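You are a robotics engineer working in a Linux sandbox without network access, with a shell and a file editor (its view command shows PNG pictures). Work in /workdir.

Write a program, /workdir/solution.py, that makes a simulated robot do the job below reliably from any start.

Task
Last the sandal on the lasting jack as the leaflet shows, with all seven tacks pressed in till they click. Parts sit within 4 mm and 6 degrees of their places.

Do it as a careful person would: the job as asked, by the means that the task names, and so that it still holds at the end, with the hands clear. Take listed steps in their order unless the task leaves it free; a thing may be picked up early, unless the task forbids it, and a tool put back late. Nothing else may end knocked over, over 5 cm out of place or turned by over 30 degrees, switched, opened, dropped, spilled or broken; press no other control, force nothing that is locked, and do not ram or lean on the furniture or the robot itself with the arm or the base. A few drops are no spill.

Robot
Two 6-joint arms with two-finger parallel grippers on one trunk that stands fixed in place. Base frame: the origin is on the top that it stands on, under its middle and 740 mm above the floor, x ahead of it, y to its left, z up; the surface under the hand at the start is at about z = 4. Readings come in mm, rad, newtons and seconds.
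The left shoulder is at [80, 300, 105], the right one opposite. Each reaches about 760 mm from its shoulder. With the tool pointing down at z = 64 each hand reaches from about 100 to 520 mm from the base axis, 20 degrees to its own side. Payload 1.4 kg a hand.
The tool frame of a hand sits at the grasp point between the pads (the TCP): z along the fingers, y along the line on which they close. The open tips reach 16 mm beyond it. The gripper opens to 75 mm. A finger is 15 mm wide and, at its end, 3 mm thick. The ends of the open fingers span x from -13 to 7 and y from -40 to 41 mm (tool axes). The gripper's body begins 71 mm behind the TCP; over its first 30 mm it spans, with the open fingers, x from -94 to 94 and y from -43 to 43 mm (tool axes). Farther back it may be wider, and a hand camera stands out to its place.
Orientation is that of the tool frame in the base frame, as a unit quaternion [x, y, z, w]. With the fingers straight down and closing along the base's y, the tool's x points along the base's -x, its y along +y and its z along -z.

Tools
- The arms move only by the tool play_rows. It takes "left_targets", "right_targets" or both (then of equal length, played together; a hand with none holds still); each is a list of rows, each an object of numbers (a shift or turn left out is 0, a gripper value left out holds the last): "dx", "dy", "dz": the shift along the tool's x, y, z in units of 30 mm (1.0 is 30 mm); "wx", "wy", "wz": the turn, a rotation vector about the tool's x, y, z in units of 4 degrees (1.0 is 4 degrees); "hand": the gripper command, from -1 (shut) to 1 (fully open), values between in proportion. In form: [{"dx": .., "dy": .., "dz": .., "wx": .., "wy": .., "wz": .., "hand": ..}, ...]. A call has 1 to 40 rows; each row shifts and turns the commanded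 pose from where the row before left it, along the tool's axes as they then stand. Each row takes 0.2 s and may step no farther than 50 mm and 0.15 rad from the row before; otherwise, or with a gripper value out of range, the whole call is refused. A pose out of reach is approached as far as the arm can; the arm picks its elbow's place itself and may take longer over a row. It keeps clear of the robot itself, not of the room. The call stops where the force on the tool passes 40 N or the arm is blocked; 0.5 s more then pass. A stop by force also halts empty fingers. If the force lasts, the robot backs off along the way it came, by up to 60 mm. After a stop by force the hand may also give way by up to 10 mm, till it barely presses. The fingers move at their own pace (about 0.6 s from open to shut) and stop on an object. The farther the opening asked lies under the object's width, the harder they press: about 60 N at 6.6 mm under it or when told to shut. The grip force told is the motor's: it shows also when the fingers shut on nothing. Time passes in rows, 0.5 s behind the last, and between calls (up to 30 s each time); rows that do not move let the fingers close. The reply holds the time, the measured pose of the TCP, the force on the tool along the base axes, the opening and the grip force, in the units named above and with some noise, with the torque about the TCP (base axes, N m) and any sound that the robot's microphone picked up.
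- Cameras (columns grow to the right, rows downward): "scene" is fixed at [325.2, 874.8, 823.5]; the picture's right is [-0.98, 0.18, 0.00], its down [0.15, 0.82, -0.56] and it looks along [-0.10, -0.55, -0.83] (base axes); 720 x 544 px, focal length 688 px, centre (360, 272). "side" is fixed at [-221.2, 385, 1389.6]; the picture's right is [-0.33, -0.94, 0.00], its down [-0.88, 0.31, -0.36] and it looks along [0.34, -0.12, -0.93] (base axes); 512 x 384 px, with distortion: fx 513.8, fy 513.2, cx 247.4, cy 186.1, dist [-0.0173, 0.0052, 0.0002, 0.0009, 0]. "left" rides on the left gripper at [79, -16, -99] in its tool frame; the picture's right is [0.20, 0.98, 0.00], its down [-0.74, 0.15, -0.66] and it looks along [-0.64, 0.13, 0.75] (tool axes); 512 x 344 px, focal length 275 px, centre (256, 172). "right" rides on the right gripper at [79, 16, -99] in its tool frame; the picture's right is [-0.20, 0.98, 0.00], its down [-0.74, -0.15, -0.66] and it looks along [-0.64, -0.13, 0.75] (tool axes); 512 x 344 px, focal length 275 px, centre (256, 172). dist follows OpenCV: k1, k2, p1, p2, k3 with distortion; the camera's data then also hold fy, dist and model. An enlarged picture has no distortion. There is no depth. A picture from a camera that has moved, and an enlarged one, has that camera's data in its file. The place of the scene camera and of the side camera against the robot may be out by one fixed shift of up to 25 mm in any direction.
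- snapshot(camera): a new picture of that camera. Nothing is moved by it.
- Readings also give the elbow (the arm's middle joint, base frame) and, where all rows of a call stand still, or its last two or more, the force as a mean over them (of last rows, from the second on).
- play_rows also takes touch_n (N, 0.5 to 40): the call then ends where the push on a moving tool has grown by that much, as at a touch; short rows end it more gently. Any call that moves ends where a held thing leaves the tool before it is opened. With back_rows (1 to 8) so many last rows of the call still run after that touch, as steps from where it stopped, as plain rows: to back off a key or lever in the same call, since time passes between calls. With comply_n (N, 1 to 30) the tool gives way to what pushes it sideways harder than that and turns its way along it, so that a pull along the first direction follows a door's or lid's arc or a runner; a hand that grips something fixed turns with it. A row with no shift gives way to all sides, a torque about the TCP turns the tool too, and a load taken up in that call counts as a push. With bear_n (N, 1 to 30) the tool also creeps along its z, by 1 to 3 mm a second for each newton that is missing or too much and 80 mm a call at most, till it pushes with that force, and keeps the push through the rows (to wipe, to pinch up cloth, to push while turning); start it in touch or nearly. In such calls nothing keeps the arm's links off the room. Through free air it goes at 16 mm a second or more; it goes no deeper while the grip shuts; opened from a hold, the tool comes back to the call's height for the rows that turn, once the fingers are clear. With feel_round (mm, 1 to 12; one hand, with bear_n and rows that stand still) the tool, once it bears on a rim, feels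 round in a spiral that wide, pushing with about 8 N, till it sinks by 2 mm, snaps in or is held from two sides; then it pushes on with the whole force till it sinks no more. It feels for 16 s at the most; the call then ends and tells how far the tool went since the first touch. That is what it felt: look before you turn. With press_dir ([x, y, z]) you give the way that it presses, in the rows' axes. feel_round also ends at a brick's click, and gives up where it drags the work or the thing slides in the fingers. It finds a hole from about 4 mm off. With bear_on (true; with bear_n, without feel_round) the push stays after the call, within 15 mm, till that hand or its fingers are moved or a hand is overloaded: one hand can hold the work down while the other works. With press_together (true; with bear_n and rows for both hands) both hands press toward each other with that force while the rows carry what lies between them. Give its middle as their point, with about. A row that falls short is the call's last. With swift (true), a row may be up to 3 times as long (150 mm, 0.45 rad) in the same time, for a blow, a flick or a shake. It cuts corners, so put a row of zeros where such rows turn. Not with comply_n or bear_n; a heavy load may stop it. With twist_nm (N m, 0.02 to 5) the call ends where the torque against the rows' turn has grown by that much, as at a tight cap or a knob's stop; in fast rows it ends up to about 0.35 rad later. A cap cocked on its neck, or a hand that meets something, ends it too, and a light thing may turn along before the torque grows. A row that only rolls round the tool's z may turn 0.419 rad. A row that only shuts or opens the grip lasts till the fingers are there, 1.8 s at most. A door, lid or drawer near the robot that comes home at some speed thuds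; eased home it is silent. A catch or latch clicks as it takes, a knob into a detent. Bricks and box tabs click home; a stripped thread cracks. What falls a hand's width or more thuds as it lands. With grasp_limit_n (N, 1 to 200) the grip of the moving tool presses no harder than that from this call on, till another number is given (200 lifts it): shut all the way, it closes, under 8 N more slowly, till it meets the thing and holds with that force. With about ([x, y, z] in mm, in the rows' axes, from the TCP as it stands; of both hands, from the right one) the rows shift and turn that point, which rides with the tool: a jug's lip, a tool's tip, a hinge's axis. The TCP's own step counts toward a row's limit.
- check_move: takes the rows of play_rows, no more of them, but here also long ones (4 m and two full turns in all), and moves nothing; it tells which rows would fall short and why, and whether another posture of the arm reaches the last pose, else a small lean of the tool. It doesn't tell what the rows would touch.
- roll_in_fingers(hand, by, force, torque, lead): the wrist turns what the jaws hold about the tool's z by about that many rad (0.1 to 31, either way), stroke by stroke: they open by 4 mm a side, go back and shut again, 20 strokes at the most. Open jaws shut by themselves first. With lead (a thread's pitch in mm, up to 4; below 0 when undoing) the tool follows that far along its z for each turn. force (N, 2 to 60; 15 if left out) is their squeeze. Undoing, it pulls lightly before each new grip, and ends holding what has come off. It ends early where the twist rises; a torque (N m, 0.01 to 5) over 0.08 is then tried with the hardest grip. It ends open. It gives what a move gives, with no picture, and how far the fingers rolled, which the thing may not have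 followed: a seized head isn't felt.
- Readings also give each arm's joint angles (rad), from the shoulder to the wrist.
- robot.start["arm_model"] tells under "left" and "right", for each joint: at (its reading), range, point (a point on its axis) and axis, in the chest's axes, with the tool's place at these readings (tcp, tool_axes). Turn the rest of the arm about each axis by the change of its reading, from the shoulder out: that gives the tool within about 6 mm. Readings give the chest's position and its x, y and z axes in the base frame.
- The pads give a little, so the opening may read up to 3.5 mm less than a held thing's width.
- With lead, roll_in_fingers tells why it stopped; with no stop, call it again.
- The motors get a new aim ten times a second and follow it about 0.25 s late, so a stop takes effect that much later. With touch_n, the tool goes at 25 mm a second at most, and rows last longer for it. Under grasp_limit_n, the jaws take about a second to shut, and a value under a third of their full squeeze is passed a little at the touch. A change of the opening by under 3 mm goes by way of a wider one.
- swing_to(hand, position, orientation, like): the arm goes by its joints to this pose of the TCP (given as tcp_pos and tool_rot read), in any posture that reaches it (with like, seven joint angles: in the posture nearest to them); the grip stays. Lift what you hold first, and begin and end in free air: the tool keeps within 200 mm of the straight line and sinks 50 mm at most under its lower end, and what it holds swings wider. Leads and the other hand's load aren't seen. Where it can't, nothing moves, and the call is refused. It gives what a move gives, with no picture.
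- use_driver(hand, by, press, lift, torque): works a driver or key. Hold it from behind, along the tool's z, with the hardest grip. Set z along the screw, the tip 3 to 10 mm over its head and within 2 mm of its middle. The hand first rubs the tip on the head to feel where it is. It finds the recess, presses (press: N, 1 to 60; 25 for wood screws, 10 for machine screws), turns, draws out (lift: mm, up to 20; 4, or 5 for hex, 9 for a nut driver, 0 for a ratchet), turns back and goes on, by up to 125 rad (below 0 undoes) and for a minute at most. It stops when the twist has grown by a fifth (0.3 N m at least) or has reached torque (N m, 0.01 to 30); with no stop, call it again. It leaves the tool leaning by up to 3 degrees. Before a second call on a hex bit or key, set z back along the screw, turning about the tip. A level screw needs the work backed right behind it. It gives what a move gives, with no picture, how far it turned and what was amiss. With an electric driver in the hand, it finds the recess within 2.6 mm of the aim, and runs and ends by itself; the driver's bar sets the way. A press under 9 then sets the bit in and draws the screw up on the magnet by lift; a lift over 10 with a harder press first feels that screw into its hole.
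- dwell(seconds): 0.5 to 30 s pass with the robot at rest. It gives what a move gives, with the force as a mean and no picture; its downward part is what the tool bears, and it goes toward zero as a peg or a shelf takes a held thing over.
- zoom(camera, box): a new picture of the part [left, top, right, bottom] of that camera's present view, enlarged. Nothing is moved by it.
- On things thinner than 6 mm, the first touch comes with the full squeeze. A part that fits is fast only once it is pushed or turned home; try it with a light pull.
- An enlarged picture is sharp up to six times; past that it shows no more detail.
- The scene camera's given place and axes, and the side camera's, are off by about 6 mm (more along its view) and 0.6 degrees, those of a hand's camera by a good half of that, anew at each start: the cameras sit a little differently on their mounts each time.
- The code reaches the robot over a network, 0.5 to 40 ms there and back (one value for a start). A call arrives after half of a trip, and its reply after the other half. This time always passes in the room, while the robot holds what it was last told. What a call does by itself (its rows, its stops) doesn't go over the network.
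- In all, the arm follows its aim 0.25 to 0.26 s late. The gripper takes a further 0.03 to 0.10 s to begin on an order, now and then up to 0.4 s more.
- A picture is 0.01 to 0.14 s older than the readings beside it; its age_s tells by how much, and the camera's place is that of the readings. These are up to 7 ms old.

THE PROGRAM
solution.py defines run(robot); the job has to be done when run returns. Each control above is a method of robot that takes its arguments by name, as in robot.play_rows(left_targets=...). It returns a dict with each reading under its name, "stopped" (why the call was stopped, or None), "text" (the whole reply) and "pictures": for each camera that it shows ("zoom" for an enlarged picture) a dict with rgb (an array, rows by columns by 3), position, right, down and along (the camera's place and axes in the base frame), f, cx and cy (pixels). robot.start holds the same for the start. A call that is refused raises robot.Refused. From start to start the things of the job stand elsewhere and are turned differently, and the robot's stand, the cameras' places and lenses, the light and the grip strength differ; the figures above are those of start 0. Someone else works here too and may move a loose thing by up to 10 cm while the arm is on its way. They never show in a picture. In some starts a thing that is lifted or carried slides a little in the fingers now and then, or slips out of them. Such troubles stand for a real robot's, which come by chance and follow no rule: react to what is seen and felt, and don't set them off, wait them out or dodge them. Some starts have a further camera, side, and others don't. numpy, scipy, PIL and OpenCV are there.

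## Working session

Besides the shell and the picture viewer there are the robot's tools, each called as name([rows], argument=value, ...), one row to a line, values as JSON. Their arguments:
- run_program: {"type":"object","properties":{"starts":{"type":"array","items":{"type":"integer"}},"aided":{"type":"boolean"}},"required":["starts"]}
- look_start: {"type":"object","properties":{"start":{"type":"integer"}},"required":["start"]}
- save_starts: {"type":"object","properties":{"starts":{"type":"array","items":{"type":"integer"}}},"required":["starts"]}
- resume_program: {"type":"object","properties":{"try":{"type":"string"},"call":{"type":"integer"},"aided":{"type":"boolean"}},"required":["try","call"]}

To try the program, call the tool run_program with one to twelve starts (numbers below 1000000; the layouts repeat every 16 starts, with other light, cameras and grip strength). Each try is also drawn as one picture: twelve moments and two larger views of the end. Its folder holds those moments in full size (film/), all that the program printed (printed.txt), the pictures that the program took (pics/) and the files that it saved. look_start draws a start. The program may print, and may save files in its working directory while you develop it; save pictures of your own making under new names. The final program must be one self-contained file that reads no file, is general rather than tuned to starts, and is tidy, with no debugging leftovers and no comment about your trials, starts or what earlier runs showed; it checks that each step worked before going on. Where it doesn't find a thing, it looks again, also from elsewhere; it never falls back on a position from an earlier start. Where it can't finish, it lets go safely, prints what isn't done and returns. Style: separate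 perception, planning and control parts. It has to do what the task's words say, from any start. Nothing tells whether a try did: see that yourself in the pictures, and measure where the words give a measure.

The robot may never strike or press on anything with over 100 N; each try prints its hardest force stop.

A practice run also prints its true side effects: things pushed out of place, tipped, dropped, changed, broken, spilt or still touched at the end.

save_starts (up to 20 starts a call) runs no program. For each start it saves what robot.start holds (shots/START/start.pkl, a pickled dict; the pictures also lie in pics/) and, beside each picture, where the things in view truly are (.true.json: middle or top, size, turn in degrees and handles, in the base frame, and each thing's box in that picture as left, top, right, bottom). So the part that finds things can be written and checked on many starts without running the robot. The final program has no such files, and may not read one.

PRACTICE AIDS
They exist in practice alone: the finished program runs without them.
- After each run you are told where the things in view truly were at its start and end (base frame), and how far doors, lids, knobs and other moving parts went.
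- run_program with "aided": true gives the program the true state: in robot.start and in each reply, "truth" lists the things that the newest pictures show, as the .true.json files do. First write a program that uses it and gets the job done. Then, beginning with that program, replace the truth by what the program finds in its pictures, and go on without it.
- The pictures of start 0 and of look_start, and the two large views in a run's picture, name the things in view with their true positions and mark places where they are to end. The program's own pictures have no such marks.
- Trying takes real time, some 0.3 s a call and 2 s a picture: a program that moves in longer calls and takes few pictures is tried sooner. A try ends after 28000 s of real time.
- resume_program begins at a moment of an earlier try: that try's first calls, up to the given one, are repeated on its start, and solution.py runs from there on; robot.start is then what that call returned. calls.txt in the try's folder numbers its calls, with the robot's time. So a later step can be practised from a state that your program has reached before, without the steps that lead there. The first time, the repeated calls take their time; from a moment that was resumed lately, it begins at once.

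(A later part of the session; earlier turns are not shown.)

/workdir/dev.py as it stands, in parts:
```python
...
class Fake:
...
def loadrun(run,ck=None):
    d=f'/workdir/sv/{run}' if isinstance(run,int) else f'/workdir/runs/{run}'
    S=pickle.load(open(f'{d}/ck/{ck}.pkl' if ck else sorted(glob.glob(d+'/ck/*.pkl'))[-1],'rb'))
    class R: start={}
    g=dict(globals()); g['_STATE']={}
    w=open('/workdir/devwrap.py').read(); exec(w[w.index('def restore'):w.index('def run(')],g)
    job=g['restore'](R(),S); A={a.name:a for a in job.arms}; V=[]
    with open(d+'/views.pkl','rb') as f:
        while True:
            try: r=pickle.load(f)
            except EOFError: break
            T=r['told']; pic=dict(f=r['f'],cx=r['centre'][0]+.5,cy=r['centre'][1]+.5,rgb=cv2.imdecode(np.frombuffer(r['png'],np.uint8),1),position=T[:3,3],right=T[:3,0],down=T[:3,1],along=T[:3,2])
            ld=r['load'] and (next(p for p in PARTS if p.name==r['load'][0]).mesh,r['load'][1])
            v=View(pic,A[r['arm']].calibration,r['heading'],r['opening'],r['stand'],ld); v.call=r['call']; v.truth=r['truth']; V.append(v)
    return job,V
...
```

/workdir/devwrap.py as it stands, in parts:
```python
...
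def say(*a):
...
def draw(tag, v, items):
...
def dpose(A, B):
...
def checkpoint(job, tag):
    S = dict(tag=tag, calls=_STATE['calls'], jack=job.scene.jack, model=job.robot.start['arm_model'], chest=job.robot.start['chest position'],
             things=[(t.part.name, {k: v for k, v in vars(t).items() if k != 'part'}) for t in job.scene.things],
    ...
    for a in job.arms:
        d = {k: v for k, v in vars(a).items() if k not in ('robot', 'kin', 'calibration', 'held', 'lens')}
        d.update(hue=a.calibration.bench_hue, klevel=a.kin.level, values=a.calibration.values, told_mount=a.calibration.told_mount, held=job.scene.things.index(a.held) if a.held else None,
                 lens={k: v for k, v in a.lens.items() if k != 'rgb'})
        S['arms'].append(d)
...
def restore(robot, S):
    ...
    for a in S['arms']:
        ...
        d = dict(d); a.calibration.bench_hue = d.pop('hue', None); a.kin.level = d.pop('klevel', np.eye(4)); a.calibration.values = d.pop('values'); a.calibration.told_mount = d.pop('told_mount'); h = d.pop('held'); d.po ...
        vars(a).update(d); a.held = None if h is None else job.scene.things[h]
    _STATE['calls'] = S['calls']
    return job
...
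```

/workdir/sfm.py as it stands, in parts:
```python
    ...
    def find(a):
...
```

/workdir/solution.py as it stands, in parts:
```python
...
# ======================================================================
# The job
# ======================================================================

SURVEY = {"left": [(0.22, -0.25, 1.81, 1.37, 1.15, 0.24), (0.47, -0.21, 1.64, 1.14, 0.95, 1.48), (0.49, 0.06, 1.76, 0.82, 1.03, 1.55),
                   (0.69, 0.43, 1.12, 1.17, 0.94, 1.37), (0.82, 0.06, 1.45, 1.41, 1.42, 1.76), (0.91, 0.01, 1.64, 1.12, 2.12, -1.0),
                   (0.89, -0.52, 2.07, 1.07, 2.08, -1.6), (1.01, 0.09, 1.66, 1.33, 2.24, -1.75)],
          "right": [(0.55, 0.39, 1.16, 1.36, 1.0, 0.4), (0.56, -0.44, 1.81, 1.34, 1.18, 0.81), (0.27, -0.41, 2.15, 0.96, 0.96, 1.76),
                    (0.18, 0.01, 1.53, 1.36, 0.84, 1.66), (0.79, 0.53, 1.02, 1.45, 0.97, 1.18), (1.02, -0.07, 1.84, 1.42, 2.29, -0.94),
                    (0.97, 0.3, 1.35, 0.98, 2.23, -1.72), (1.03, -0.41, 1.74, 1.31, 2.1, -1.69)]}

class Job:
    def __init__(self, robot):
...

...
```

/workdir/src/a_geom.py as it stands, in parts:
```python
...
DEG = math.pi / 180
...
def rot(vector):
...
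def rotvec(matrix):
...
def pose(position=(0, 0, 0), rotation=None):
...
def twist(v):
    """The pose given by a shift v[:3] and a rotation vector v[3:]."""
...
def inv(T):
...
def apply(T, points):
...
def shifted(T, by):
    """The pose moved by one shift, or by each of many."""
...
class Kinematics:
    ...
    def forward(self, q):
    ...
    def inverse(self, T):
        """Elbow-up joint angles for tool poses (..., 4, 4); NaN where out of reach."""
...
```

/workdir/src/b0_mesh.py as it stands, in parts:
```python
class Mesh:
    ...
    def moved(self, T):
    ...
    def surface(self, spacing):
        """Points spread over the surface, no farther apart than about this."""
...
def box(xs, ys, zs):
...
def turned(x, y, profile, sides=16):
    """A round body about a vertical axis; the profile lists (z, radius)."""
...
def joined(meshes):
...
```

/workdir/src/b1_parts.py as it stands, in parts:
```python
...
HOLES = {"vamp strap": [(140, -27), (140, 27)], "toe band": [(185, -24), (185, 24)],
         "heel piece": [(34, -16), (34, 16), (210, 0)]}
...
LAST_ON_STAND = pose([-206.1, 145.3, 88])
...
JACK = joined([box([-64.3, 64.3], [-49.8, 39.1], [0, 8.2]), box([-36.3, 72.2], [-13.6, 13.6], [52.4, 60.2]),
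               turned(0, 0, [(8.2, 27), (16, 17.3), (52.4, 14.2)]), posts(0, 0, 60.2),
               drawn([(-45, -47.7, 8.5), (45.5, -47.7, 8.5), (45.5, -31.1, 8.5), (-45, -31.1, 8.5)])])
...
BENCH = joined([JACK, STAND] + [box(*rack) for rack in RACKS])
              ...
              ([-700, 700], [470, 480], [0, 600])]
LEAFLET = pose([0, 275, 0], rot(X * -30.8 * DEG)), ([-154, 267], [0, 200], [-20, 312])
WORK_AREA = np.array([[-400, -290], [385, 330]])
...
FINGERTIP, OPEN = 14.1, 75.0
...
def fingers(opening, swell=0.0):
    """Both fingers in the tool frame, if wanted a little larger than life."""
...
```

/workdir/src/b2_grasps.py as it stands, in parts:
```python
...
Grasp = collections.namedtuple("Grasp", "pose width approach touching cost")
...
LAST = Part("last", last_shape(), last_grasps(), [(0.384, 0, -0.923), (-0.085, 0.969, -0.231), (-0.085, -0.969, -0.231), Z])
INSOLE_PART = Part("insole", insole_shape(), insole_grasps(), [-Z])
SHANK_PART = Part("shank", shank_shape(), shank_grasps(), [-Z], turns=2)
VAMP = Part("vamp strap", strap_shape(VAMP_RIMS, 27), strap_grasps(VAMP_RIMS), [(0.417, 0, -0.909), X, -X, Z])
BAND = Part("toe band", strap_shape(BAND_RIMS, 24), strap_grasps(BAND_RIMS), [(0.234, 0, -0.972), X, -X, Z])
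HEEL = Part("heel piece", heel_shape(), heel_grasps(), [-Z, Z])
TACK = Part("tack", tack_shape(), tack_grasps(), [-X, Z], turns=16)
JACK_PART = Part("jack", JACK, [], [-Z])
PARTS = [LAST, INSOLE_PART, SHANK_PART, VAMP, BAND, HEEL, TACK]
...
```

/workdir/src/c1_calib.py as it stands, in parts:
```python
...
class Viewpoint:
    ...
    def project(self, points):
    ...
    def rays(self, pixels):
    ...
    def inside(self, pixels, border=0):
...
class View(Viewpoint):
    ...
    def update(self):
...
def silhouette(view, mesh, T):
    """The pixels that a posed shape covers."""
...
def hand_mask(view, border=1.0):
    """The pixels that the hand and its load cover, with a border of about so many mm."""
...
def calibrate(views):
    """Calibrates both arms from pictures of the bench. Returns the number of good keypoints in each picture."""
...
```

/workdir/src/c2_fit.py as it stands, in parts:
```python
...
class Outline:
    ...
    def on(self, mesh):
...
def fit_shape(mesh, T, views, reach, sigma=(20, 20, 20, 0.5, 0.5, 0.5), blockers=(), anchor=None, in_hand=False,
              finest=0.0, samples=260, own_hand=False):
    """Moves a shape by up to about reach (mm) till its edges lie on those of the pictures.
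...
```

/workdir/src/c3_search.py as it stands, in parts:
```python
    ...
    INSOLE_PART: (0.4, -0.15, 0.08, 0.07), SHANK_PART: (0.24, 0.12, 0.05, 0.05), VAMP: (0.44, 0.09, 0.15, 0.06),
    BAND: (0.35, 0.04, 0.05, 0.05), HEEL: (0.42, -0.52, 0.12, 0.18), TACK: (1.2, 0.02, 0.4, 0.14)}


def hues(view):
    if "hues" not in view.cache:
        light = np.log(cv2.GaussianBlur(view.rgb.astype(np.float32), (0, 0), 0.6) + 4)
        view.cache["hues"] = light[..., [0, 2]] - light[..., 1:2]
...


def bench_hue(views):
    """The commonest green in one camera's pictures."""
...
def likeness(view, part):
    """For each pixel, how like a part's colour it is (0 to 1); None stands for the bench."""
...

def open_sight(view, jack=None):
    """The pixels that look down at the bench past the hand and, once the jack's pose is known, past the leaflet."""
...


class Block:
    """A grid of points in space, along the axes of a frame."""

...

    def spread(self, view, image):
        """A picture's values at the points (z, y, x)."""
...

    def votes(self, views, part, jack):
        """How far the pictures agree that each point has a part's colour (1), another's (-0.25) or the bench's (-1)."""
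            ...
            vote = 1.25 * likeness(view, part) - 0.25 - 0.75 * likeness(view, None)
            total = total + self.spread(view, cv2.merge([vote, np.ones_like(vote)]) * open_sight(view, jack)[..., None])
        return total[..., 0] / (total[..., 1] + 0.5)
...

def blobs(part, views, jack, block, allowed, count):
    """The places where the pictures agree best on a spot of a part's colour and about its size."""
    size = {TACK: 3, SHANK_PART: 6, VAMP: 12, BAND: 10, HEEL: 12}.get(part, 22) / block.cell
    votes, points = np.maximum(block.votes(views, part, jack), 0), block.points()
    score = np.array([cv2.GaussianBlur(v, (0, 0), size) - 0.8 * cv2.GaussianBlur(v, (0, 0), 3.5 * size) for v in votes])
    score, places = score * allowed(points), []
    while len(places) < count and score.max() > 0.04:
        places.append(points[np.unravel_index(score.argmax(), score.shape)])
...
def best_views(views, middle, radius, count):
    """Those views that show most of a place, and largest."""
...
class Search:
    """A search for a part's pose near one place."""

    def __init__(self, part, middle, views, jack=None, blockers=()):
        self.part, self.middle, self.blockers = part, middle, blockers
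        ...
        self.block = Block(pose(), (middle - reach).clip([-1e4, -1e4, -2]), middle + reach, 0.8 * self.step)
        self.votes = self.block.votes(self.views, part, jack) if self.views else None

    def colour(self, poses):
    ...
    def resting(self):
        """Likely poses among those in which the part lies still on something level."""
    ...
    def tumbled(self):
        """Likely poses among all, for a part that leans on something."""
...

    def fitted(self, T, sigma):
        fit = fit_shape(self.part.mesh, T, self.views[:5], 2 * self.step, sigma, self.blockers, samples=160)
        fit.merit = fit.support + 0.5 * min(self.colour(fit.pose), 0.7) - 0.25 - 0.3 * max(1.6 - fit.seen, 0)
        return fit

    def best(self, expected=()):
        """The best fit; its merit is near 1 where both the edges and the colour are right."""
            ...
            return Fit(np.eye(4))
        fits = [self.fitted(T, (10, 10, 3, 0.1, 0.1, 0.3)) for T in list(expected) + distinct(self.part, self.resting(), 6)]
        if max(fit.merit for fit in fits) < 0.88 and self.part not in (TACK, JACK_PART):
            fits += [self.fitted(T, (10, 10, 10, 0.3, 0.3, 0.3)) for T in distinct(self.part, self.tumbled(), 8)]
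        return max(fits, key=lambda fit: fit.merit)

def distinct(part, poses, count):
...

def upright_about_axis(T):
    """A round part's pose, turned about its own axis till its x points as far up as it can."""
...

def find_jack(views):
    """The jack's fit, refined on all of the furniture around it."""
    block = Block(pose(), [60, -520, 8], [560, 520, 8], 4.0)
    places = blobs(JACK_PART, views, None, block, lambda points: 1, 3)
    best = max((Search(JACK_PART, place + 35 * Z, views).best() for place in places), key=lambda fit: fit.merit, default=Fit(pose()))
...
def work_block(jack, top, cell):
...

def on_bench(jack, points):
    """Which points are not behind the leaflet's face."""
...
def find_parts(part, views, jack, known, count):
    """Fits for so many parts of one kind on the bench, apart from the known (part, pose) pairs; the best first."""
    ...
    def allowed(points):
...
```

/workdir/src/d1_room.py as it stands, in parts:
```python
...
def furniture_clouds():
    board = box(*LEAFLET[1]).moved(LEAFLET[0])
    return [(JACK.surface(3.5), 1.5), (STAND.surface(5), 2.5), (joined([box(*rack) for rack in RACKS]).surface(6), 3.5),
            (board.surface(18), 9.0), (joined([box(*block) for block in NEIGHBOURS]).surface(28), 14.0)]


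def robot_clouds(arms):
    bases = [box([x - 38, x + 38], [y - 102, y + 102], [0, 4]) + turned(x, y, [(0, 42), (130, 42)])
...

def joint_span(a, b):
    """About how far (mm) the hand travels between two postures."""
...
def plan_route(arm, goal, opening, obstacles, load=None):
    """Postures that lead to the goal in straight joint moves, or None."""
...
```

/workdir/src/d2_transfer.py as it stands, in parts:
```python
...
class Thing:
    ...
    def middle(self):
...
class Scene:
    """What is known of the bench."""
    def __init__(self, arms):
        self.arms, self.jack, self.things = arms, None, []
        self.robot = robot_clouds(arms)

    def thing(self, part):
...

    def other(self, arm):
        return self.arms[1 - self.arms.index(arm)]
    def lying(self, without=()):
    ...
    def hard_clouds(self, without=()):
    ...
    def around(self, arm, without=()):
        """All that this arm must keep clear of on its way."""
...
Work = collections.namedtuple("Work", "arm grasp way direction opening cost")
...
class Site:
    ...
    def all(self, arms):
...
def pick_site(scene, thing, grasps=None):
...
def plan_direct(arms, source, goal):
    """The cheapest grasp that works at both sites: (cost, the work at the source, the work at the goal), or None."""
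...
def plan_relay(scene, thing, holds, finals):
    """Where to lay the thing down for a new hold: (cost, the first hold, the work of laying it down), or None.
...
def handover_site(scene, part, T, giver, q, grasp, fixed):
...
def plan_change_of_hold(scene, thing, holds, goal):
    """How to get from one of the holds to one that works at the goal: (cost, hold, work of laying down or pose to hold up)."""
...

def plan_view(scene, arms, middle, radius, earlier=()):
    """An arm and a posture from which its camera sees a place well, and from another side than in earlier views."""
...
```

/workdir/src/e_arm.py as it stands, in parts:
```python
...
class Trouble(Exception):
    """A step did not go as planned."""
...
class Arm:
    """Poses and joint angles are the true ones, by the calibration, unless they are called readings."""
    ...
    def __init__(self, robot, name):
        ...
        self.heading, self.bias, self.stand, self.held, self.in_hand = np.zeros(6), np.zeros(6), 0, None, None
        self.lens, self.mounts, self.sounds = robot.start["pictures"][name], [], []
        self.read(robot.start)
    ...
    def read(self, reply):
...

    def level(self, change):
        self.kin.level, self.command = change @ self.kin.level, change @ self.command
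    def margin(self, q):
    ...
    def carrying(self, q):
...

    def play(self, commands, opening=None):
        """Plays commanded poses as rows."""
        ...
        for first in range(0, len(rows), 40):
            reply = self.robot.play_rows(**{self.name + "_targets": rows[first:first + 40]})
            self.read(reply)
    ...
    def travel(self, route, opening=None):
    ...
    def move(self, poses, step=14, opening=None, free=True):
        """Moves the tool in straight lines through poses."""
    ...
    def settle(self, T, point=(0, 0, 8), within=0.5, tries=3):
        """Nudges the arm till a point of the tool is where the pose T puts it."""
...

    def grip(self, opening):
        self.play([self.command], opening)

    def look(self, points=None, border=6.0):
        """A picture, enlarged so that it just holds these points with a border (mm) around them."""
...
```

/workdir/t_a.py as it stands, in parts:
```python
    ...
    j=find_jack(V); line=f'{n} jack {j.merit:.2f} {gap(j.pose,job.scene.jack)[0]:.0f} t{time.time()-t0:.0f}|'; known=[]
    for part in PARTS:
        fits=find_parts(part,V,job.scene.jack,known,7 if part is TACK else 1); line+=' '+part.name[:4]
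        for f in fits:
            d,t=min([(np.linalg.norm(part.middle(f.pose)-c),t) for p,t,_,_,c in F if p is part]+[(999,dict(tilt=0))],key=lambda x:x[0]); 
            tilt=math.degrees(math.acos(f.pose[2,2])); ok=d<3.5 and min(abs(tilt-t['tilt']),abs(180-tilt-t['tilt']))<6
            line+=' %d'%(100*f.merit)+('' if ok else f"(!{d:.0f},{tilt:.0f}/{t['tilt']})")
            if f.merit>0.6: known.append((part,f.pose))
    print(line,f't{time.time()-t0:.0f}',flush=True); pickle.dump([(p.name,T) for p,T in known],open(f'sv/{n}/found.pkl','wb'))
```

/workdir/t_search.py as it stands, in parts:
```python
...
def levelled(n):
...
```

View /tmp/a.png

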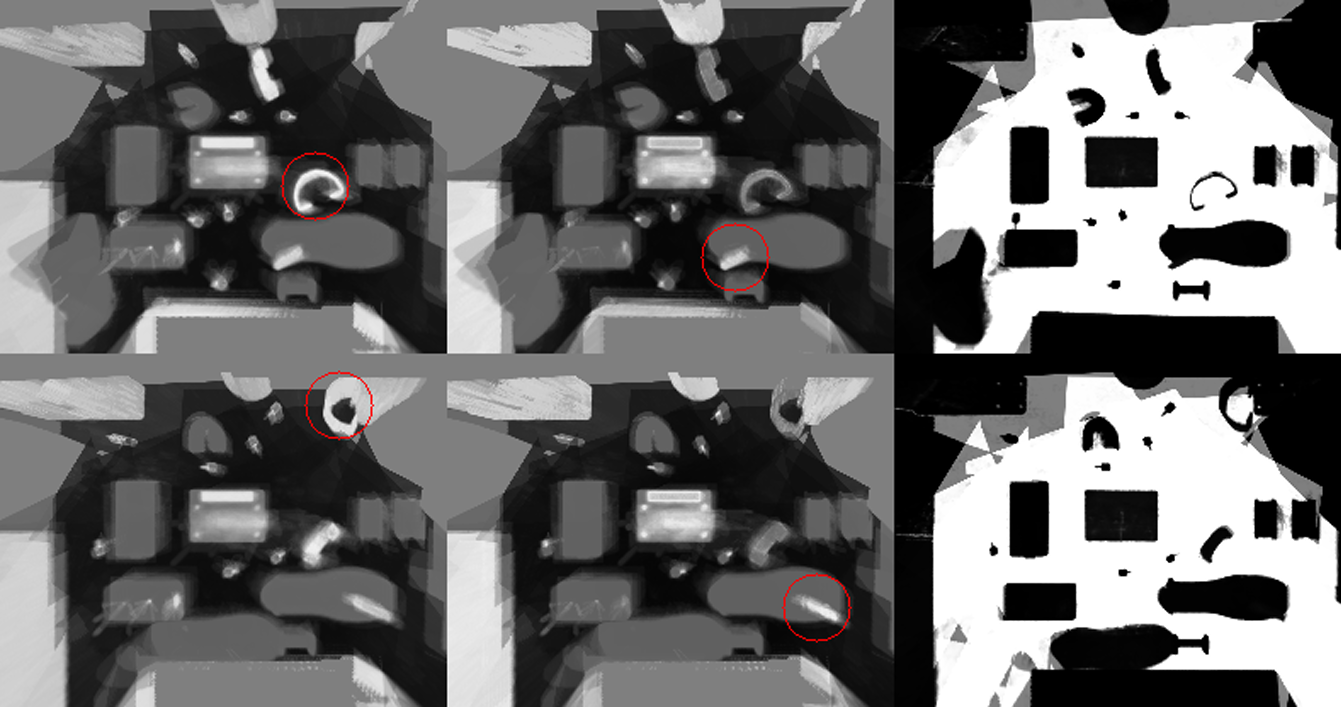

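```bash
cd /workdir && python - <<'E'
s=open('src/c3_search.py').read()
a=s.index("def open_sight"); b=s.index("class Block")
s=s[:a]+'''def open_sight(view):
    """The pixels that look down past the hand."""
    if "sight" not in view.cache:
        pixels = np.stack(np.meshgrid(*map(np.arange, view.size)), -1)
        view.cache["sight"] = (view.rays(pixels)[..., 2] < -0.25) & ~hand_mask(view, 2.0)
    return view.cache["sight"]


def sight_past(view, ignored):
    """The pixels in open sight that none of these posed shapes covers."""
    sight = open_sight(view)
    for mesh, T in ignored:
        if (mesh, T.tobytes()) not in view.cache:
            view.cache[mesh, T.tobytes()] = cv2.dilate(silhouette(view, mesh, T).astype(np.uint8), np.ones((7, 7))) == 0
        sight = sight & view.cache[mesh, T.tobytes()]
    return sight


'''+s[b:]
s=s.replace("def votes(self, views, part, jack):","def votes(self, views, part, ignored):").replace("open_sight(view, jack)[..., None]","sight_past(view, ignored)[..., None]")
s=s.replace("def blobs(part, views, jack, block, allowed, count):","def blobs(part, views, ignored, block, count):").replace("block.votes(views, part, jack), 0)","block.votes(views, part, ignored), 0)")
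s=s.replace("    score, places = score * allowed(points), []\n","    places = []\n").replace("score.max() > 0.04","score.max() > 0.02")
s=s.replace("views, jack=None, blockers=()):","views, ignored=(), blockers=()):").replace("self.block.votes(self.views, part, jack)","self.block.votes(self.views, part, ignored)")
s=s.replace("blobs(JACK_PART, views, None, block, lambda points: 1, 3)","blobs(JACK_PART, views, (), block, 3)")
s=s.replace("{TACK: 3, SHANK_PART: 6, VAMP: 12, BAND: 10, HEEL: 12}","{TACK: 3, SHANK_PART: 6, VAMP: 18, BAND: 10, HEEL: 12}").replace("0.8 * cv2.GaussianBlur(v, (0, 0), 3.5 * size)","0.8 * cv2.GaussianBlur(v, (0, 0), 3 * size)")
a=s.index("def on_bench")
s=s[:a]+'''def find_parts(part, views, jack, known, count, ignored):
    """Fits for so many parts of one kind on the bench, apart from the known (part, pose) pairs; the best first."""
    same = [other.middle(T) for other, T in known if other is part]
    blockers = [(JACK, jack)] + [(other.mesh, T) for other, T in known if other is LAST]
    alike = [(other.mesh, T) for other, T in known if other is part or {other, part} <= GREY_PARTS]
    block = work_block(jack, {LAST: 80, INSOLE_PART: 26}.get(part, 32), (3, 3, 13) if part is LAST else (3, 3, 5))
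    expected = [jack @ LAST_ON_STAND] if part is LAST else []
    fits = []
    for place in blobs(part, views, ignored + alike, block, count + 3):
        if sum(fit.merit > SURE for fit in fits) < count:
            near = [T for T in expected if np.linalg.norm(part.middle(T) - place) < 0.7 * part.radius]
            fit = Search(part, place, views, ignored + alike, blockers).best(near)
            say("  found", part.name, place.round(), part.middle(fit.pose).round(), round(fit.support, 2), round(fit.merit, 2))  #D
            if all(np.linalg.norm(part.middle(fit.pose) - middle) > 9 for middle in same):
                fits.append(fit)
                same += [part.middle(fit.pose)] * (fit.merit > SURE)
    return sorted(fits, key=lambda fit: -fit.merit)[:count]
'''
s=s.replace('''

def hues(view):''','''GREY_PARTS = {SHANK_PART, VAMP, BAND}
SURE = 0.8      # the merit of a fit that needs no further look


def hues(view):''',1).replace("< 0.88 and self.part not","< 0.9 and self.part not")
s=s.replace("TACK: (1.2, 0.02, 0.4, 0.14)}\nGREY","TACK: (1.2, 0.02, 0.4, 0.14)}\nGREY")
open('src/c3_search.py','w').write(s)
s=open('src/b1_parts.py').read()
s=s.replace("LEAFLET = pose([0, 275, 0], rot(X * -30.8 * DEG)), ([-154, 267], [0, 200], [-20, 312])","""LEAFLET = box([-154, 267], [0, 200], [-20, 312]).moved(pose([0, 275, 0], rot(X * -30.8 * DEG)))
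NEXT_TABLES = joined([box([-480, -333], [y, y + 150], [-1, 0]) for y in range(-330, 400, 150)] + [box([380, 460], [-85, 400], [0, 40])])""")
open('src/b1_parts.py','w').write(s)
s=open('src/d1_room.py').read()
s=s.replace("    board = box(*LEAFLET[1]).moved(LEAFLET[0])\n","").replace("board.surface(18)","LEAFLET.surface(18)")
a=s.index("def robot_clouds"); b=s.index("def joint_span")
s=s[:a]+'''def robot_shape(arms):
    """The arms' feet and the trunk."""
    feet = [box([x - 38, x + 38], [y - 102, y + 102], [0, 4]) + turned(x, y, [(0, 42), (130, 42)])
            for x, y, _ in (arm.kin.base for arm in arms)]
    return joined(feet + [turned(0, 0, [(0, 54), (90, 54), (120, 26)] + [(z, 26) for z in range(200, 760, 110)])])


'''+s[b:]
open('src/d1_room.py','w').write(s)
s=open('src/d2_transfer.py').read()
s=s.replace("        self.robot = robot_clouds(arms)\n","        self.trunk = robot_shape(arms)\n        self.robot = [(self.trunk.surface(9), 5.0)]\n")
s=s.replace('''    def other(self, arm):''','''    def find(self, part, views, count, everywhere=False):
        """Fits for parts that are not yet known. Grey parts are told from grey furniture only when asked."""
        ignored = [(LEAFLET, self.jack)] + [(NEXT_TABLES, self.jack)] * (part is not LAST)
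        if part in GREY_PARTS and not everywhere:
            ignored += [(JACK, self.jack), (self.trunk, pose())]
        return find_parts(part, views, self.jack, [(t.part, t.pose) for t in self.lying()], count, ignored)

    def other(self, arm):''')
open('src/d2_transfer.py','w').write(s)
s=open('t_a.py').read()
s=s.replace("for part in PARTS:","for part in (LAST,INSOLE_PART,HEEL,BAND,VAMP,SHANK_PART,TACK):").replace("find_parts(part,V,job.scene.jack,known,7 if part is TACK else 1)","job.scene.find(part,V,7 if part is TACK else 1)").replace("known.append((part,f.pose))","known.append((part,f.pose)); job.scene.things.append(Thing(part,f.pose))").replace("ok=d<3.5 and min(abs(tilt-t['tilt']),abs(180-tilt-t['tilt']))<6","ok=d<4.5 and min(abs(tilt-t['tilt']),abs(180-tilt-t['tilt']))<(12 if part is TACK else 6)")
open('t_a.py','w').write(s)
E
python t_a.py 0 1 2 3 4 5 6 7 > /tmp/i1 & python t_a.py 8 9 10 11 12 13 14 15 >/tmp/i2; wait; cat /tmp/i1 /tmp/i2
```

```text
Traceback (most recent call last):
  File "/workdir/t_a.py", line 9, in <module>
    fits=job.scene.find(part,V,7 if part is TACK else 1); line+=' '+part.name[:4]
  File "/tmp/all_1000.py", line 1457, in find
    return find_parts(part, views, self.jack, [(t.part, t.pose) for t in self.lying()], count, ignored)
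  File "/tmp/all_1000.py", line 1230, in find_parts
    same += [part.middle(fit.pose)] * (fit.merit > SURE)
            ~~~~~~~~~~~~~~~~~~~~~~~~^~~~~~~~~~~~~~~~~~~~
TypeError: can't multiply sequence by non-int of type 'numpy.bool'
Traceback (most recent call last):
  File "/workdir/t_a.py", line 9, in <module>
    fits=job.scene.find(part,V,7 if part is TACK else 1); line+=' '+part.name[:4]
  File "/tmp/all_1000.py", line 1457, in find
    return find_parts(part, views, self.jack, [(t.part, t.pose) for t in self.lying()], count, ignored)
  File "/tmp/all_1000.py", line 1230, in find_parts
    same += [part.middle(fit.pose)] * (fit.merit > SURE)
            ~~~~~~~~~~~~~~~~~~~~~~~~^~~~~~~~~~~~~~~~~~~~
TypeError: can't multiply sequence by non-int of type 'numpy.bool'
```

```bash
cd /workdir && sed -i 's/same += \[part.middle(fit.pose)\] \* (fit.merit > SURE)/same += [part.middle(fit.pose)] if fit.merit > SURE else []/' src/c3_search.py && (python t_a.py 0 1 2 3 4 5 6 7 > /tmp/i1 & python t_a.py 8 9 10 11 12 13 14 15 >/tmp/i2; wait; cat /tmp/i1 /tmp/i2)
```

```text
0 jack 0.64 0 t4| last 86 inso 99(!5,6/0) heel 43(!252,3/0) toe  99 vamp 74 shan 99 tack 80 79 78 48 43(!77,176/90) 43(!41,91/90) 39(!47,87/90) t23
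1 jack 0.67 0 t4| last 94 inso 100(!2,8/0) heel 50(!999,116/0) toe  99 vamp 66 shan 101 tack 85 82 80(!12,170/90) 78(!10,173/90) 75(!12,86/90) 67(!12,93/90) 66 t25
2 jack 0.72 0 t4| last 97 inso 107 heel 97 toe  99 vamp 91 shan 99 tack 88 86 83(!10,171/90) 82 80 53(!10,92/90) 43(!128,86/90) t18
3 jack 0.73 0 t4| last 80 inso 103(!1,8/0) heel 93 toe  101 vamp 86 shan 88 tack 90 89 89(!12,175/90) 87 87 82 82 t14
4 jack 0.65 0 t4| last 93 inso 102(!2,8/0) heel 86 toe  102 vamp 76 shan 84 tack 91 89(!9,176/90) 89(!9,173/90) 88 87 76(!8,178/90) 54(!171,86/90) t21
5 jack 0.66 0 t4| last 97 inso 107 heel 91 toe  98 vamp 56(!654,172/1) shan 83 tack 99 90 89 83 80(!17,90/90) 79 74 t22
6 jack 0.69 0 t5| last 99 inso 104 heel 81 toe  95 vamp 82 shan 81 tack 93(!10,175/90) 88 88 86 82 69 68(!21,93/90) t23
7 jack 0.73 0 t4| last 89 inso 103 heel 99 toe  100 vamp 79 shan 72(!351,73/28) tack 93 93 92 90 84 81 71(!5,91/90) t25
8 jack 0.69 0 t5| last 87 inso 103 heel 99 toe  101 vamp 81 shan 73 tack 87 86(!11,174/90) 85 84 83 82 80 t17
9 jack 0.69 0 t4| last 88 inso 106(!1,6/0) heel 86 toe  103 vamp 60(!583,50/90) shan 68(!343,126/0) tack 89(!11,171/90) 85 84(!5,93/90) 78 74 63(!253,89/90) 50(!19,88/90) t23
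10 jack 0.69 0 t4| last 92 inso 105 heel 91 toe  92 vamp 88 shan 71(!13,164/0) tack 93 86 86 85 79 79 78 t20
11 jack 0.66 0 t3| last 72 inso 103(!1,8/0) heel 87 toe  101 vamp 81 shan 91 tack 89 87 86 84 84 80 80 t22
12 jack 0.71 0 t4| last 85 inso 107 heel 96 toe  100 vamp 68(!423,66/90) shan 88 tack 98 91 90 90 88 87 82 t20
13 jack 0.71 0 t5| last 93 inso 105 heel 67 toe  105 vamp 91 shan 72 tack 94 89 85 69 67 48(!28,82/90) 39 t22
14 jack 0.68 0 t5| last 92 inso 104(!2,6/0) heel 92 toe  100 vamp 68 shan 74(!191,79/0) tack 96 96 94(!9,176/90) 93 91 84 73 t23
15 jack 0.74 0 t4| last 95 inso 107 heel 54 toe  79 vamp 88 shan 94(!2,174/0) tack 94 93 93 92 92 91 90 t25
```

```bash
cd /workdir && python - <<'E'
s=open('src/c3_search.py').read()
s=s.replace("""        fits = [self.fitted(T, (10, 10, 3, 0.1, 0.1, 0.3)) for T in list(expected) + distinct(self.part, self.resting(), 6)]
""","""        starts = list(expected) + distinct(self.part, self.resting(), 14 if self.part is TACK else 6)
        fits = [self.fitted(T, (10, 10, 3, 0.02, 0.02, 0.3)) for T in starts]
""")
s=s.replace("""            fits += [self.fitted(T, (10, 10, 10, 0.3, 0.3, 0.3)) for T in distinct(self.part, self.tumbled(), 8)]
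""","""            starts = [max(fits, key=lambda fit: fit.merit).pose] + distinct(self.part, self.tumbled(), 8)
            fits += [self.fitted(T, (10, 10, 10, 0.3, 0.3, 0.3), 0.04) for T in starts]
""")
s=s.replace("def fitted(self, T, sigma):","def fitted(self, T, sigma, rarity=0.0):")
s=s.replace("""        fit.merit = fit.support + 0.5 * min(self.colour(fit.pose), 0.7) - 0.25 - 0.3 * max(1.6 - fit.seen, 0)
""","""        rarity += 0.07 * (self.part is TACK and T[2, 2] < -0.9)
        fit.merit = fit.support + 0.5 * min(self.colour(fit.pose), 0.7) - 0.25 - 0.3 * max(1.6 - fit.seen, 0) - rarity
""")
s+='''

def blind_spot(views, jack, explained, visited, hunting):
    """The place that the pictures show least, and how badly (0 to 1). In a hunt, only bare bench counts as shown."""
    block = Block(jack, [-333, -235, 2], [378, 270, 2], 6.0)
    points, shown = block.points()[0], 0
    for view in views:
        sharp = np.minimum(view.f / np.linalg.norm(points - view.pose[:3, 3], axis=-1) / 0.6, 1) ** 2
        shown = shown + sharp * block.spread(view, open_sight(view) * (likeness(view, None) if hunting else np.float32(1)))[0]
    lack = np.maximum(1 - shown / (1.2 if hunting else 2.5), 0) * (cKDTree(explained[:, :2]).query(points[..., :2])[0] > 5)
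    lack = cv2.GaussianBlur(lack, (0, 0), 3 if hunting else 7, borderType=cv2.BORDER_CONSTANT) + 0.02
    for place in visited:
        lack *= 1 - 0.8 * np.exp(-((points - place)[..., :2] ** 2).sum(-1) / 90 ** 2)
    return points[np.unravel_index(lack.argmax(), lack.shape)], lack.max()
'''
open('src/c3_search.py','w').write(s)

s=open('src/d2_transfer.py').read()
s=s.replace('''    def other(self, arm):''','''    def blockers(self, thing):
        """The posed shapes that may hide some of a thing."""
        near = [t for t in self.lying([thing]) if np.linalg.norm(t.middle - thing.middle) < t.part.radius + thing.part.radius + 20]
        return [(BENCH, self.jack)] + [(t.part.mesh, t.pose) for t in near]

    def footprints(self):
        furniture = [apply(self.jack, points) for points, _ in furniture_clouds()[:3]]
        return np.concatenate(furniture + [self.robot[0][0]] + [t.cloud for t in self.lying()])

    def other(self, arm):''')
open('src/d2_transfer.py','w').write(s)

s=open('src/h_job.py').read()
head=s[:s.index("class Job")].replace("# The job\n","# Control: moving the arms about, and looking for things\n")
open('src/f_look.py','w').write(head+'''class Lookout:
    """Moves the arms through free air and keeps the scene up to date."""

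    def __init__(self, robot):
        self.robot = robot
        self.arms = [Arm(robot, "left"), Arm(robot, "right")]
        self.scene = Scene(self.arms)
        self.views = []     # the pictures of the bench taken since anything on it was last moved

    def go(self, arm, q, opening=None):
        other = self.scene.other(arm)
        if not other.parked and not other.held and q is not Arm.PARK:
            self.park(other)
        if arm.margin(q) < 0:
            raise Trouble(f"the {arm.name} arm cannot reach that far")
        load = apply(arm.in_hand, arm.held.part.sketch) if arm.held else None
        route = plan_route(arm, q, max(arm.opening, opening or 0), self.scene.around(arm), load)
        if route is None:
            raise Trouble(f"the {arm.name} arm finds no free route")
        arm.travel(route, opening)

    def reach(self, arm, tool, opening=None):
        self.go(arm, arm.kin.inverse(tool), opening)

    def park(self, arm):
        self.go(arm, Arm.PARK)
        arm.parked = True

    def survey(self):
        """Calibrates the arms on the bench, finds the jack, and levels the base frame by it."""
        for arm in self.arms:
            arm.travel([arm.q - [0, 0.27, 0, 0, 0, 0]])
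        for turn in (0, 0.25, -0.25):
            for arm in self.arms:
                for q in SURVEY[arm.name]:
                    self.go(arm, np.array(q) + [turn, 0, 0, 0, 0, 0])
                    self.views.append(arm.look())
                arm.learn_camera([view for view in self.views if view.calibration is arm.calibration])
            support = calibrate(self.views)
            jack = find_jack(self.views)
            say("calibration", support, "jack", jack.merit, jack.pose[:3, 3])  #D
            if np.median(support) > 40 and jack.merit > 0.5:
                break
        else:
            raise Trouble("the lasting jack is not to be seen")
        self.scene.jack = pose(jack.pose[:3, 3] * [1, 1, 0], rot(Z * math.atan2(jack.pose[1, 0], jack.pose[0, 0])))
        for arm in self.arms:
            arm.level(self.scene.jack @ inv(jack.pose))
        for view in self.views:
            view.update()

    def peek(self, middle, radius, earlier=(), zoom=False):
        """A picture of a place from a free hand, from another side than the earlier ones."""
        plan = plan_view(self.scene, [arm for arm in self.arms if not arm.held], middle, radius, earlier)
        if plan is None:
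            return []
        self.go(*plan, OPEN)
        self.views.append(plan[0].look(middle[None] if zoom else None, 1.5 * radius + 12))
        return self.views[-1:]

    def cover(self, hunting=False, visited=None, most=8):
        """Takes pictures of the parts of the bench that the present ones show least."""
        visited = [] if visited is None else visited
        for _ in range(most):
            place, lack = blind_spot(self.views, self.scene.jack, self.scene.footprints(), visited, hunting)
            say("  blind spot", place.round(), round(lack, 2))  #D
            if lack < 0.3 and not hunting:
                break
            self.peek(place, 70, best_views(self.views, place, 30, 2))
            visited.append(place)

    def examine(self, part, middle, expected=(), without=()):
        """The best fit of a part near a place, from close pictures of two sides."""
        views = self.peek(middle, part.radius, zoom=True)
        views += self.peek(middle, part.radius, views, zoom=True)
        blockers = [(BENCH, self.scene.jack)] + [(t.part.mesh, t.pose) for t in self.scene.lying(without) if t.part is not TACK]
        fit = Search(part, middle, views, [(LEAFLET, self.scene.jack)], blockers).best(expected)
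        say("  examined", part.name, middle.round(), part.middle(fit.pose).round(), round(fit.support, 2), round(fit.merit, 2))  #D
        return fit

    def take_stock(self, part, count, rejected, everywhere=False):
        """Adds to the scene what the present pictures show of a kind of part; doubtful ones get a closer look."""
        for fit in self.scene.find(part, self.views, count, everywhere, rejected):
            middle = part.middle(fit.pose)
            if 0.42 < fit.merit < SURE:
                fit = self.examine(part, middle, [fit.pose])
            twin = any(t.part is part and np.linalg.norm(t.middle - part.middle(fit.pose)) < 9 for t in self.scene.lying())
            if fit.merit > 0.68 and not twin:
                self.scene.things.append(Thing(part, fit.pose))
            else:
                rejected.append(middle)

    def find_missing(self, needed, rounds=6):
        """Looks for all that is not in the scene, till at least the needed kind of part is at hand."""
        rejected, visited = collections.defaultdict(list), []
        self.cover(most=12)
        for attempt in range(rounds):
            for part in (LAST, INSOLE_PART, HEEL, BAND, VAMP, SHANK_PART, TACK):
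                if self.scene.missing(part) > 0:
                    self.take_stock(part, self.scene.missing(part), rejected[part], attempt % 3 == 2)
            at_hand = any(t.part is needed and not t.placed for t in self.scene.things)
            if at_hand and (attempt >= 2 or not any(self.scene.missing(part) > 0 for part in PARTS)):
                return
            self.cover(True, visited, 2)
        raise Trouble(f"no {needed.name} is to be seen")
''')
s=open('src/d2_transfer.py').read()
s=s.replace("def find(self, part, views, count, everywhere=False):","""def missing(self, part):
        return (sum(map(len, HOLES.values())) if part is TACK else 1) - sum(t.part is part for t in self.things)

    def find(self, part, views, count, everywhere=False, rejected=()):""").replace("self.lying()], count, ignored)","self.lying()], count, ignored, rejected)")
open('src/d2_transfer.py','w').write(s)
s=open('src/c3_search.py').read()
s=s.replace("def find_parts(part, views, jack, known, count, ignored):","def find_parts(part, views, jack, known, count, ignored, rejected):")
s=s.replace("blobs(part, views, ignored + alike, block, count + 3):","blobs(part, views, ignored + alike, block, count + 3 + len(rejected)):")
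s=s.replace("            if all(np.linalg.norm(part.middle(fit.pose) - middle) > 9 for middle in same):","            fit.merit -= 0.25 * sum(np.linalg.norm(part.middle(fit.pose) - middle) < part.radius for middle in rejected)\n            if all(np.linalg.norm(part.middle(fit.pose) - middle) > 9 for middle in same):")
open('src/c3_search.py','w').write(s)
s=open('src/e_arm.py').read()
s=s.replace('''    def level(self, change):''','''    def learn_camera(self, views):
        """Takes the camera's told mount and its colour cast from all its pictures so far."""
        mounts = np.array(self.mounts)
        self.calibration.told_mount = pose(mounts[:, :3, 3].mean(0), Rotation.from_matrix(mounts[:, :3, :3]).mean().as_matrix())
        self.calibration.bench_hue = bench_hue(views)
        for view in views:
            view.update()

    def level(self, change):''')
open('src/e_arm.py','w').write(s)
E
cat > src/g_hands.py <<'E'


# ======================================================================
# Control: taking things up, changing the hold, and bringing them to their places
# ======================================================================

class Handling(Lookout):
    def forget(self, thing):
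        """Takes a thing that is not where it should be out of the scene."""
        self.scene.things.remove(thing)
        self.views = []

    def refit(self, thing, views, reach):
        """Updates the pose of a thing that is not in the hand which took the pictures."""
        leaning = all(abs(np.dot(rest[2, :3], thing.pose[2, :3])) < 0.995 for rest in thing.part.rests) and thing.part is not TACK
        tilt = 0.06 if leaning else 0.015
        fit = fit_shape(thing.part.mesh, thing.pose, views, reach, (8, 8, 2.5, tilt, tilt, 0.15), self.scene.blockers(thing))
        say("  refit", thing.part.name, round(fit.support, 2), round(fit.seen, 2), (thing.part.middle(fit.pose) - thing.middle).round(1), dpose(thing.pose, fit.pose))  #D
        draw("refit", views[-1], [(thing.part.mesh, fit.pose)])  #D
        if fit.support < 0.45 or fit.seen < 0.15 or shade(thing.part, fit.pose, views[-1], self.scene.blockers(thing)) < -0.3:
            return False
        thing.pose = fit.pose
        return True

    def seek_again(self, thing):
        """Looks for a thing around where it was."""
        self.views = []
        fit = self.examine(thing.part, thing.middle, [thing.pose], [thing])
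        twin = any(t.part is thing.part and np.linalg.norm(t.middle - t.part.middle(fit.pose)) < 9 for t in self.scene.lying([thing]))
        if fit.merit > 0.68 and not twin:
            thing.pose = fit.pose
        else:
            self.scene.things.remove(thing)

    def feel_in_hand(self, arm, views, reach):
        """Updates the pose of the held thing in the fingers."""
        part = arm.held.part
        fit = fit_shape(part.mesh, arm.in_hand, views, reach, (3, 0.7, 3, 0.04, 0.12, 0.04), in_hand=True)
        say("  in hand", part.name, round(fit.support, 2), round(fit.seen, 2), dpose(arm.in_hand @ pose(inv(arm.in_hand)[:3, 3]), fit.pose @ pose(inv(arm.in_hand)[:3, 3])))  #D
        draw("inhand", views[-1], [(part.mesh, views[-1].tool @ fit.pose)])  #D
        if fit.support < 0.4:
            return False
        arm.hold(arm.held, fit.pose)
        for view in views:
            view.load = arm.load
        return True

    def close_on(self, thing, work):
        """Brings the open hand to a thing, by sight, and shuts it. Returns whether the fingers hold something."""
        arm, grasp, views = work.arm, work.grasp, []
        planned = thing.pose = work.way[-1]
        for back, reach in ((45, 8), (16, 3)):
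            tool = shifted(thing.pose @ grasp.pose, -back * work.direction)
            if views:
                arm.move([tool])
            else:
                self.reach(arm, tool, work.opening)
            views.append(arm.look(apply(thing.pose, thing.part.corners), reach + 4))
            if not self.refit(thing, views, reach):
                arm.move([shifted(arm.pose, (back - 46) * work.direction)])
                self.seek_again(thing)
                raise Trouble(f"the {thing.part.name} is not where it was")
        if thing.part is TACK:
            thing.pose = spun_like(thing.pose, planned)
        tool = thing.pose @ grasp.pose
        above = shifted(tool, -2.5 * grasp.touching * work.direction)
        arm.move([above], 7)
        arm.settle(above, within=0.7, tries=2)
        if grasp.touching:
            arm.touch_down(work.direction, 2.5)
        arm.grip(0, 60 if thing.part in (LAST, TACK) else 25)
        self.views = []
        in_hand = inv(arm.pose) @ thing.pose
        say("  shut", thing.part.name, arm.opening, "for", round(grasp.width, 1), dpose(tool, arm.pose))  #D
        arm.grasp = grasp
        arm.hold(thing, squeezed(in_hand, inv(grasp.pose)))
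        return grasp.width - 5.5 < arm.opening < grasp.width + 3

    def pick(self, thing, work):
        arm = work.arm
        say("PICK", thing.part.name, arm.name, "width %.1f open %.1f cost %.2f" % (work.grasp.width, work.opening, work.cost), (work.way[-1] @ work.grasp.pose)[:3, 2])  #D
        if self.close_on(thing, work):
            start = arm.pose
            arm.move([shifted(start, T[:3, 3] - work.way[-1][:3, 3]) for T in work.way[-2::-1]], 10)
            if self.feel_in_hand(arm, [arm.look(apply(thing.pose, thing.part.corners))], 4):
                return
            arm.move([shifted(start, 2 * Z)], 10, free=False)
        self.let_go(arm, work)
        self.seek_again(thing)
        raise Trouble(f"the {thing.part.name} is not held as it should be")

    def let_go(self, arm, work):
        """Opens the hand and draws it back."""
        arm.hold(None)
        arm.relax()
        arm.grip(work.opening)
        arm.move([shifted(arm.pose, -45 * work.direction)], 12)

    def lay_down(self, work):
        arm, thing = work.arm, work.arm.held
        say("LAY", thing.part.name, work.way[-1][:3, 3])  #D
        self.reach(arm, work.way[0] @ inv(arm.in_hand))
        arm.move([shifted(work.way[-1], 4 * Z) @ inv(arm.in_hand)], 10)
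        arm.touch_down(-Z, 4)
        self.let_go(arm, work)
        thing.pose, self.views = work.way[-1], []
        if not self.refit(thing, [arm.look(apply(thing.pose, thing.part.corners), 12)], 8):
            self.seek_again(thing)

    def hand_over(self, giver, T, goal):
        """Holds the thing up in the pose T, and has the other hand take it with a grasp that works at the goal."""
        thing, taker = giver.held, self.scene.other(giver)
        say("HAND OVER", thing.part.name, T[:3, 3])  #D
        self.reach(giver, T @ inv(giver.in_hand))
        site = handover_site(self.scene, thing.part, thing.pose, giver, giver.q, giver.grasp, self.scene.hard_clouds([thing]))
        plan = plan_direct([taker], site, goal)
        if plan is None:
            raise Trouble(f"the {taker.name} hand cannot get at the {thing.part.name}")
        if not self.close_on(thing, plan[1]):
            self.let_go(taker, plan[1])
            giver.hold(thing, giver.in_hand)
            raise Trouble(f"the {taker.name} hand has missed the {thing.part.name}")
        self.let_go(giver, Work(giver, giver.grasp, None, thing.pose[:3, :3] @ giver.grasp.approach, giver.grasp.width + 12, 0))
        self.park(giver)
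        self.feel_in_hand(taker, [taker.look(apply(thing.pose, thing.part.corners))], 5)

    def fetch(self, thing, goal):
        """Gets a thing into a hand, with a hold that works at the goal. Returns the work to be done there."""
        for _ in range(7):
            if thing not in self.scene.things:
                raise Trouble(f"the {thing.part.name} is lost")
            arm = next((arm for arm in self.arms if arm.held is thing), None)
            if arm is None:
                self.pick(thing, plan_pick(self.scene, thing, goal))
                continue
            hold = Work(arm, arm.grasp._replace(pose=inv(arm.in_hand), cost=0), None, None, None, 0)
            work = goal.work(arm, hold.grasp)
            if work:
                return work
            change = plan_change_of_hold(self.scene, thing, [hold], goal) or plan_relay(self.scene, thing, [hold], None)
            if change is None:
                raise Trouble(f"there is no room to lay the {thing.part.name} down")
            if isinstance(change[2], Work):
                self.lay_down(change[2])
            else:
                self.hand_over(arm, change[2], goal)
        raise Trouble(f"no hold on the {thing.part.name} suits its place")
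E
cat > src/h_job.py <<'E'


# ======================================================================
# The job
# ======================================================================

class Job(Handling):
    pass
E
python - <<'E'
s=open('/workdir/src/c3_search.py').read()
a=s.index("def upright_about_axis"); b=s.index("def find_jack")
s=s[:a]+'''def shade(part, T, view, blockers):
    """How far one picture shows a part's colour (1) rather than the bench's (-1) where the posed part should be."""
    points = apply(T, part.tinted)
    pixels = view.project(points)
    column, row = np.round(pixels[view.inside(pixels)]).astype(int).T
    clear = ~hand_mask(view)[row, column]
    return (likeness(view, part) - likeness(view, None))[row, column][clear].sum() / (clear.sum() + 3)


def spun_like(T, other):
    """A round part's pose, turned about its own axis till it is nearest to the other pose."""
    x = T[:3, :3].T @ other[:3, 0]
    return T @ pose(rotation=rot(Z * math.atan2(x[1], x[0])))


def squeezed(in_hand, planned):
    """Where shutting fingers leave a part: as planned, but for where it was in the plane of the pads."""
    change = in_hand @ inv(planned)
    return twist(np.r_[change[:3, 3] * [1, 0, 1], rotvec(change) * [0, 1, 0]]) @ planned


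'''+s[b:]
s=s.replace("def shade(part, T, view, blockers):","def shade(part, T, view):")
open('/workdir/src/c3_search.py','w').write(s)
s=open('/workdir/src/g_hands.py').read()
s=s.replace("views[-1], self.scene.blockers(thing)) < -0.3","views[-1]) < -0.3")
s=s.replace("""                self.pick(thing, plan_pick(self.scene, thing, goal))
""","""                work = plan_pick(self.scene, thing, goal)
                if work is None:
                    raise Trouble(f"no hand can get at the {thing.part.name}")
                self.pick(thing, work)
""")
open('/workdir/src/g_hands.py','w').write(s)
s=open('/workdir/src/d2_transfer.py').read()
s=s.replace('''def plan_view(''','''def plan_pick(scene, thing, goal):
    """How best to take up a thing that is to go to the goal, be it with a change of hold on the way."""
    source = pick_site(scene, thing)
    direct = plan_direct(scene.arms, source, goal)
    if direct and direct[0] < 5:
        return direct[1]
    holds = source.all(scene.arms)
    change = plan_change_of_hold(scene, thing, holds, goal)
    if direct and (not change or direct[0] < change[0] + 3):
        return direct[1]
    return change[1] if change else next(iter(holds), None)


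def plan_view(''')
open('/workdir/src/d2_transfer.py','w').write(s)
s=open('/workdir/src/e_arm.py').read()
s=s.replace("    def play(self, commands, opening=None):","    def play(self, commands, opening=None, **options):").replace('rows[first:first + 40]})','rows[first:first + 40]}, **options)')
s=s.replace('''    def grip(self, opening):
        self.play([self.command], opening)
''','''    def grip(self, opening, force=200):
        self.play([self.command], opening, grasp_limit_n=force)

    def touch_down(self, direction, expected, most=8.0):
        """Creeps along a direction till the tool is held up, about the expected distance on. Returns how far it went."""
        start, ahead = self.pose, expected + 1.5
        while True:
            self.move([shifted(start, ahead * direction)], 4, free=False)
            gone = np.dot(self.pose[:3, 3] - start[:3, 3], direction)
            say("  touch", round(ahead, 1), round(gone, 1), self.force)  #D
            if ahead - gone > 1.4 or ahead > expected + most:
                return gone
            ahead += 2.0

    def relax(self):
        """Takes away what the command leads by, so that the tool presses on nothing."""
        self.play([self.kin.forward(self.q_read + self.bias + self.carrying(self.q))])
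''')
s=s.replace("        self.lens, self.mounts","        self.grasp = None\n        self.lens, self.mounts")
open('/workdir/src/e_arm.py','w').write(s)
s=open('/workdir/devwrap.py').read()
s=s.replace("if k not in ('robot', 'kin', 'calibration', 'held', 'lens')}","if k not in ('robot', 'kin', 'calibration', 'held', 'lens')}\n        d['grasp'] = a.grasp and tuple(a.grasp)").replace("        vars(a).update(d); a.held","        d['grasp'] = d.get('grasp') and Grasp(*d['grasp'])\n        vars(a).update(d); a.held")
s+='''
def report(job):
    for t in job.scene.things: say('   THING', t.part.name, t.middle.round(), 'tilt', round(math.degrees(math.acos(np.clip(t.pose[2, 2], -1, 1)))), 'placed' * t.placed)
'''
open('/workdir/devwrap.py','w').write(s)
E
cat > exp/m2.py <<'E'
def main(job):
    job.survey(); job.find_missing(LAST); report(job); checkpoint(job,'found')
E
python build.py main=exp/m2.py && python - <<'E'
from t_search import *
import dev
for n in (0,14):
    job,V,F=levelled(n)
    for a in job.arms: a.calibration.bench_hue=bench_hue([v for v in V if v.calibration is a.calibration])
    r=Fake(n); job.robot=r
    for a in job.arms:
        a.robot=r; r.T[a.name]=a.reading.copy(); a.lens=r.start['pictures'][a.name]; a.command=a.kin.forward(a.q_read); r.M[a.name]=a.calibration.told_mount
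    t=time.time(); job.cover(most=12); print(time.time()-t,r.calls)
E
```

```text
2430 lines
  blind spot [137. 561.   2.] 0.99
  blind spot [176. 405.   2.] 0.72
  blind spot [450. 598.   2.] 0.65
  blind spot [525. 434.   2.] 0.31
  blind spot [ 60. 629.   2.] 0.3
  blind spot [ 76. 167.   2.] 0.28
0.7800981998443604 11
  blind spot [ 163. -289.    2.] 0.77
  blind spot [161. 329.   2.] 0.48
  blind spot [ 81. 153.   2.] 0.29
0.37064599990844727 6
```

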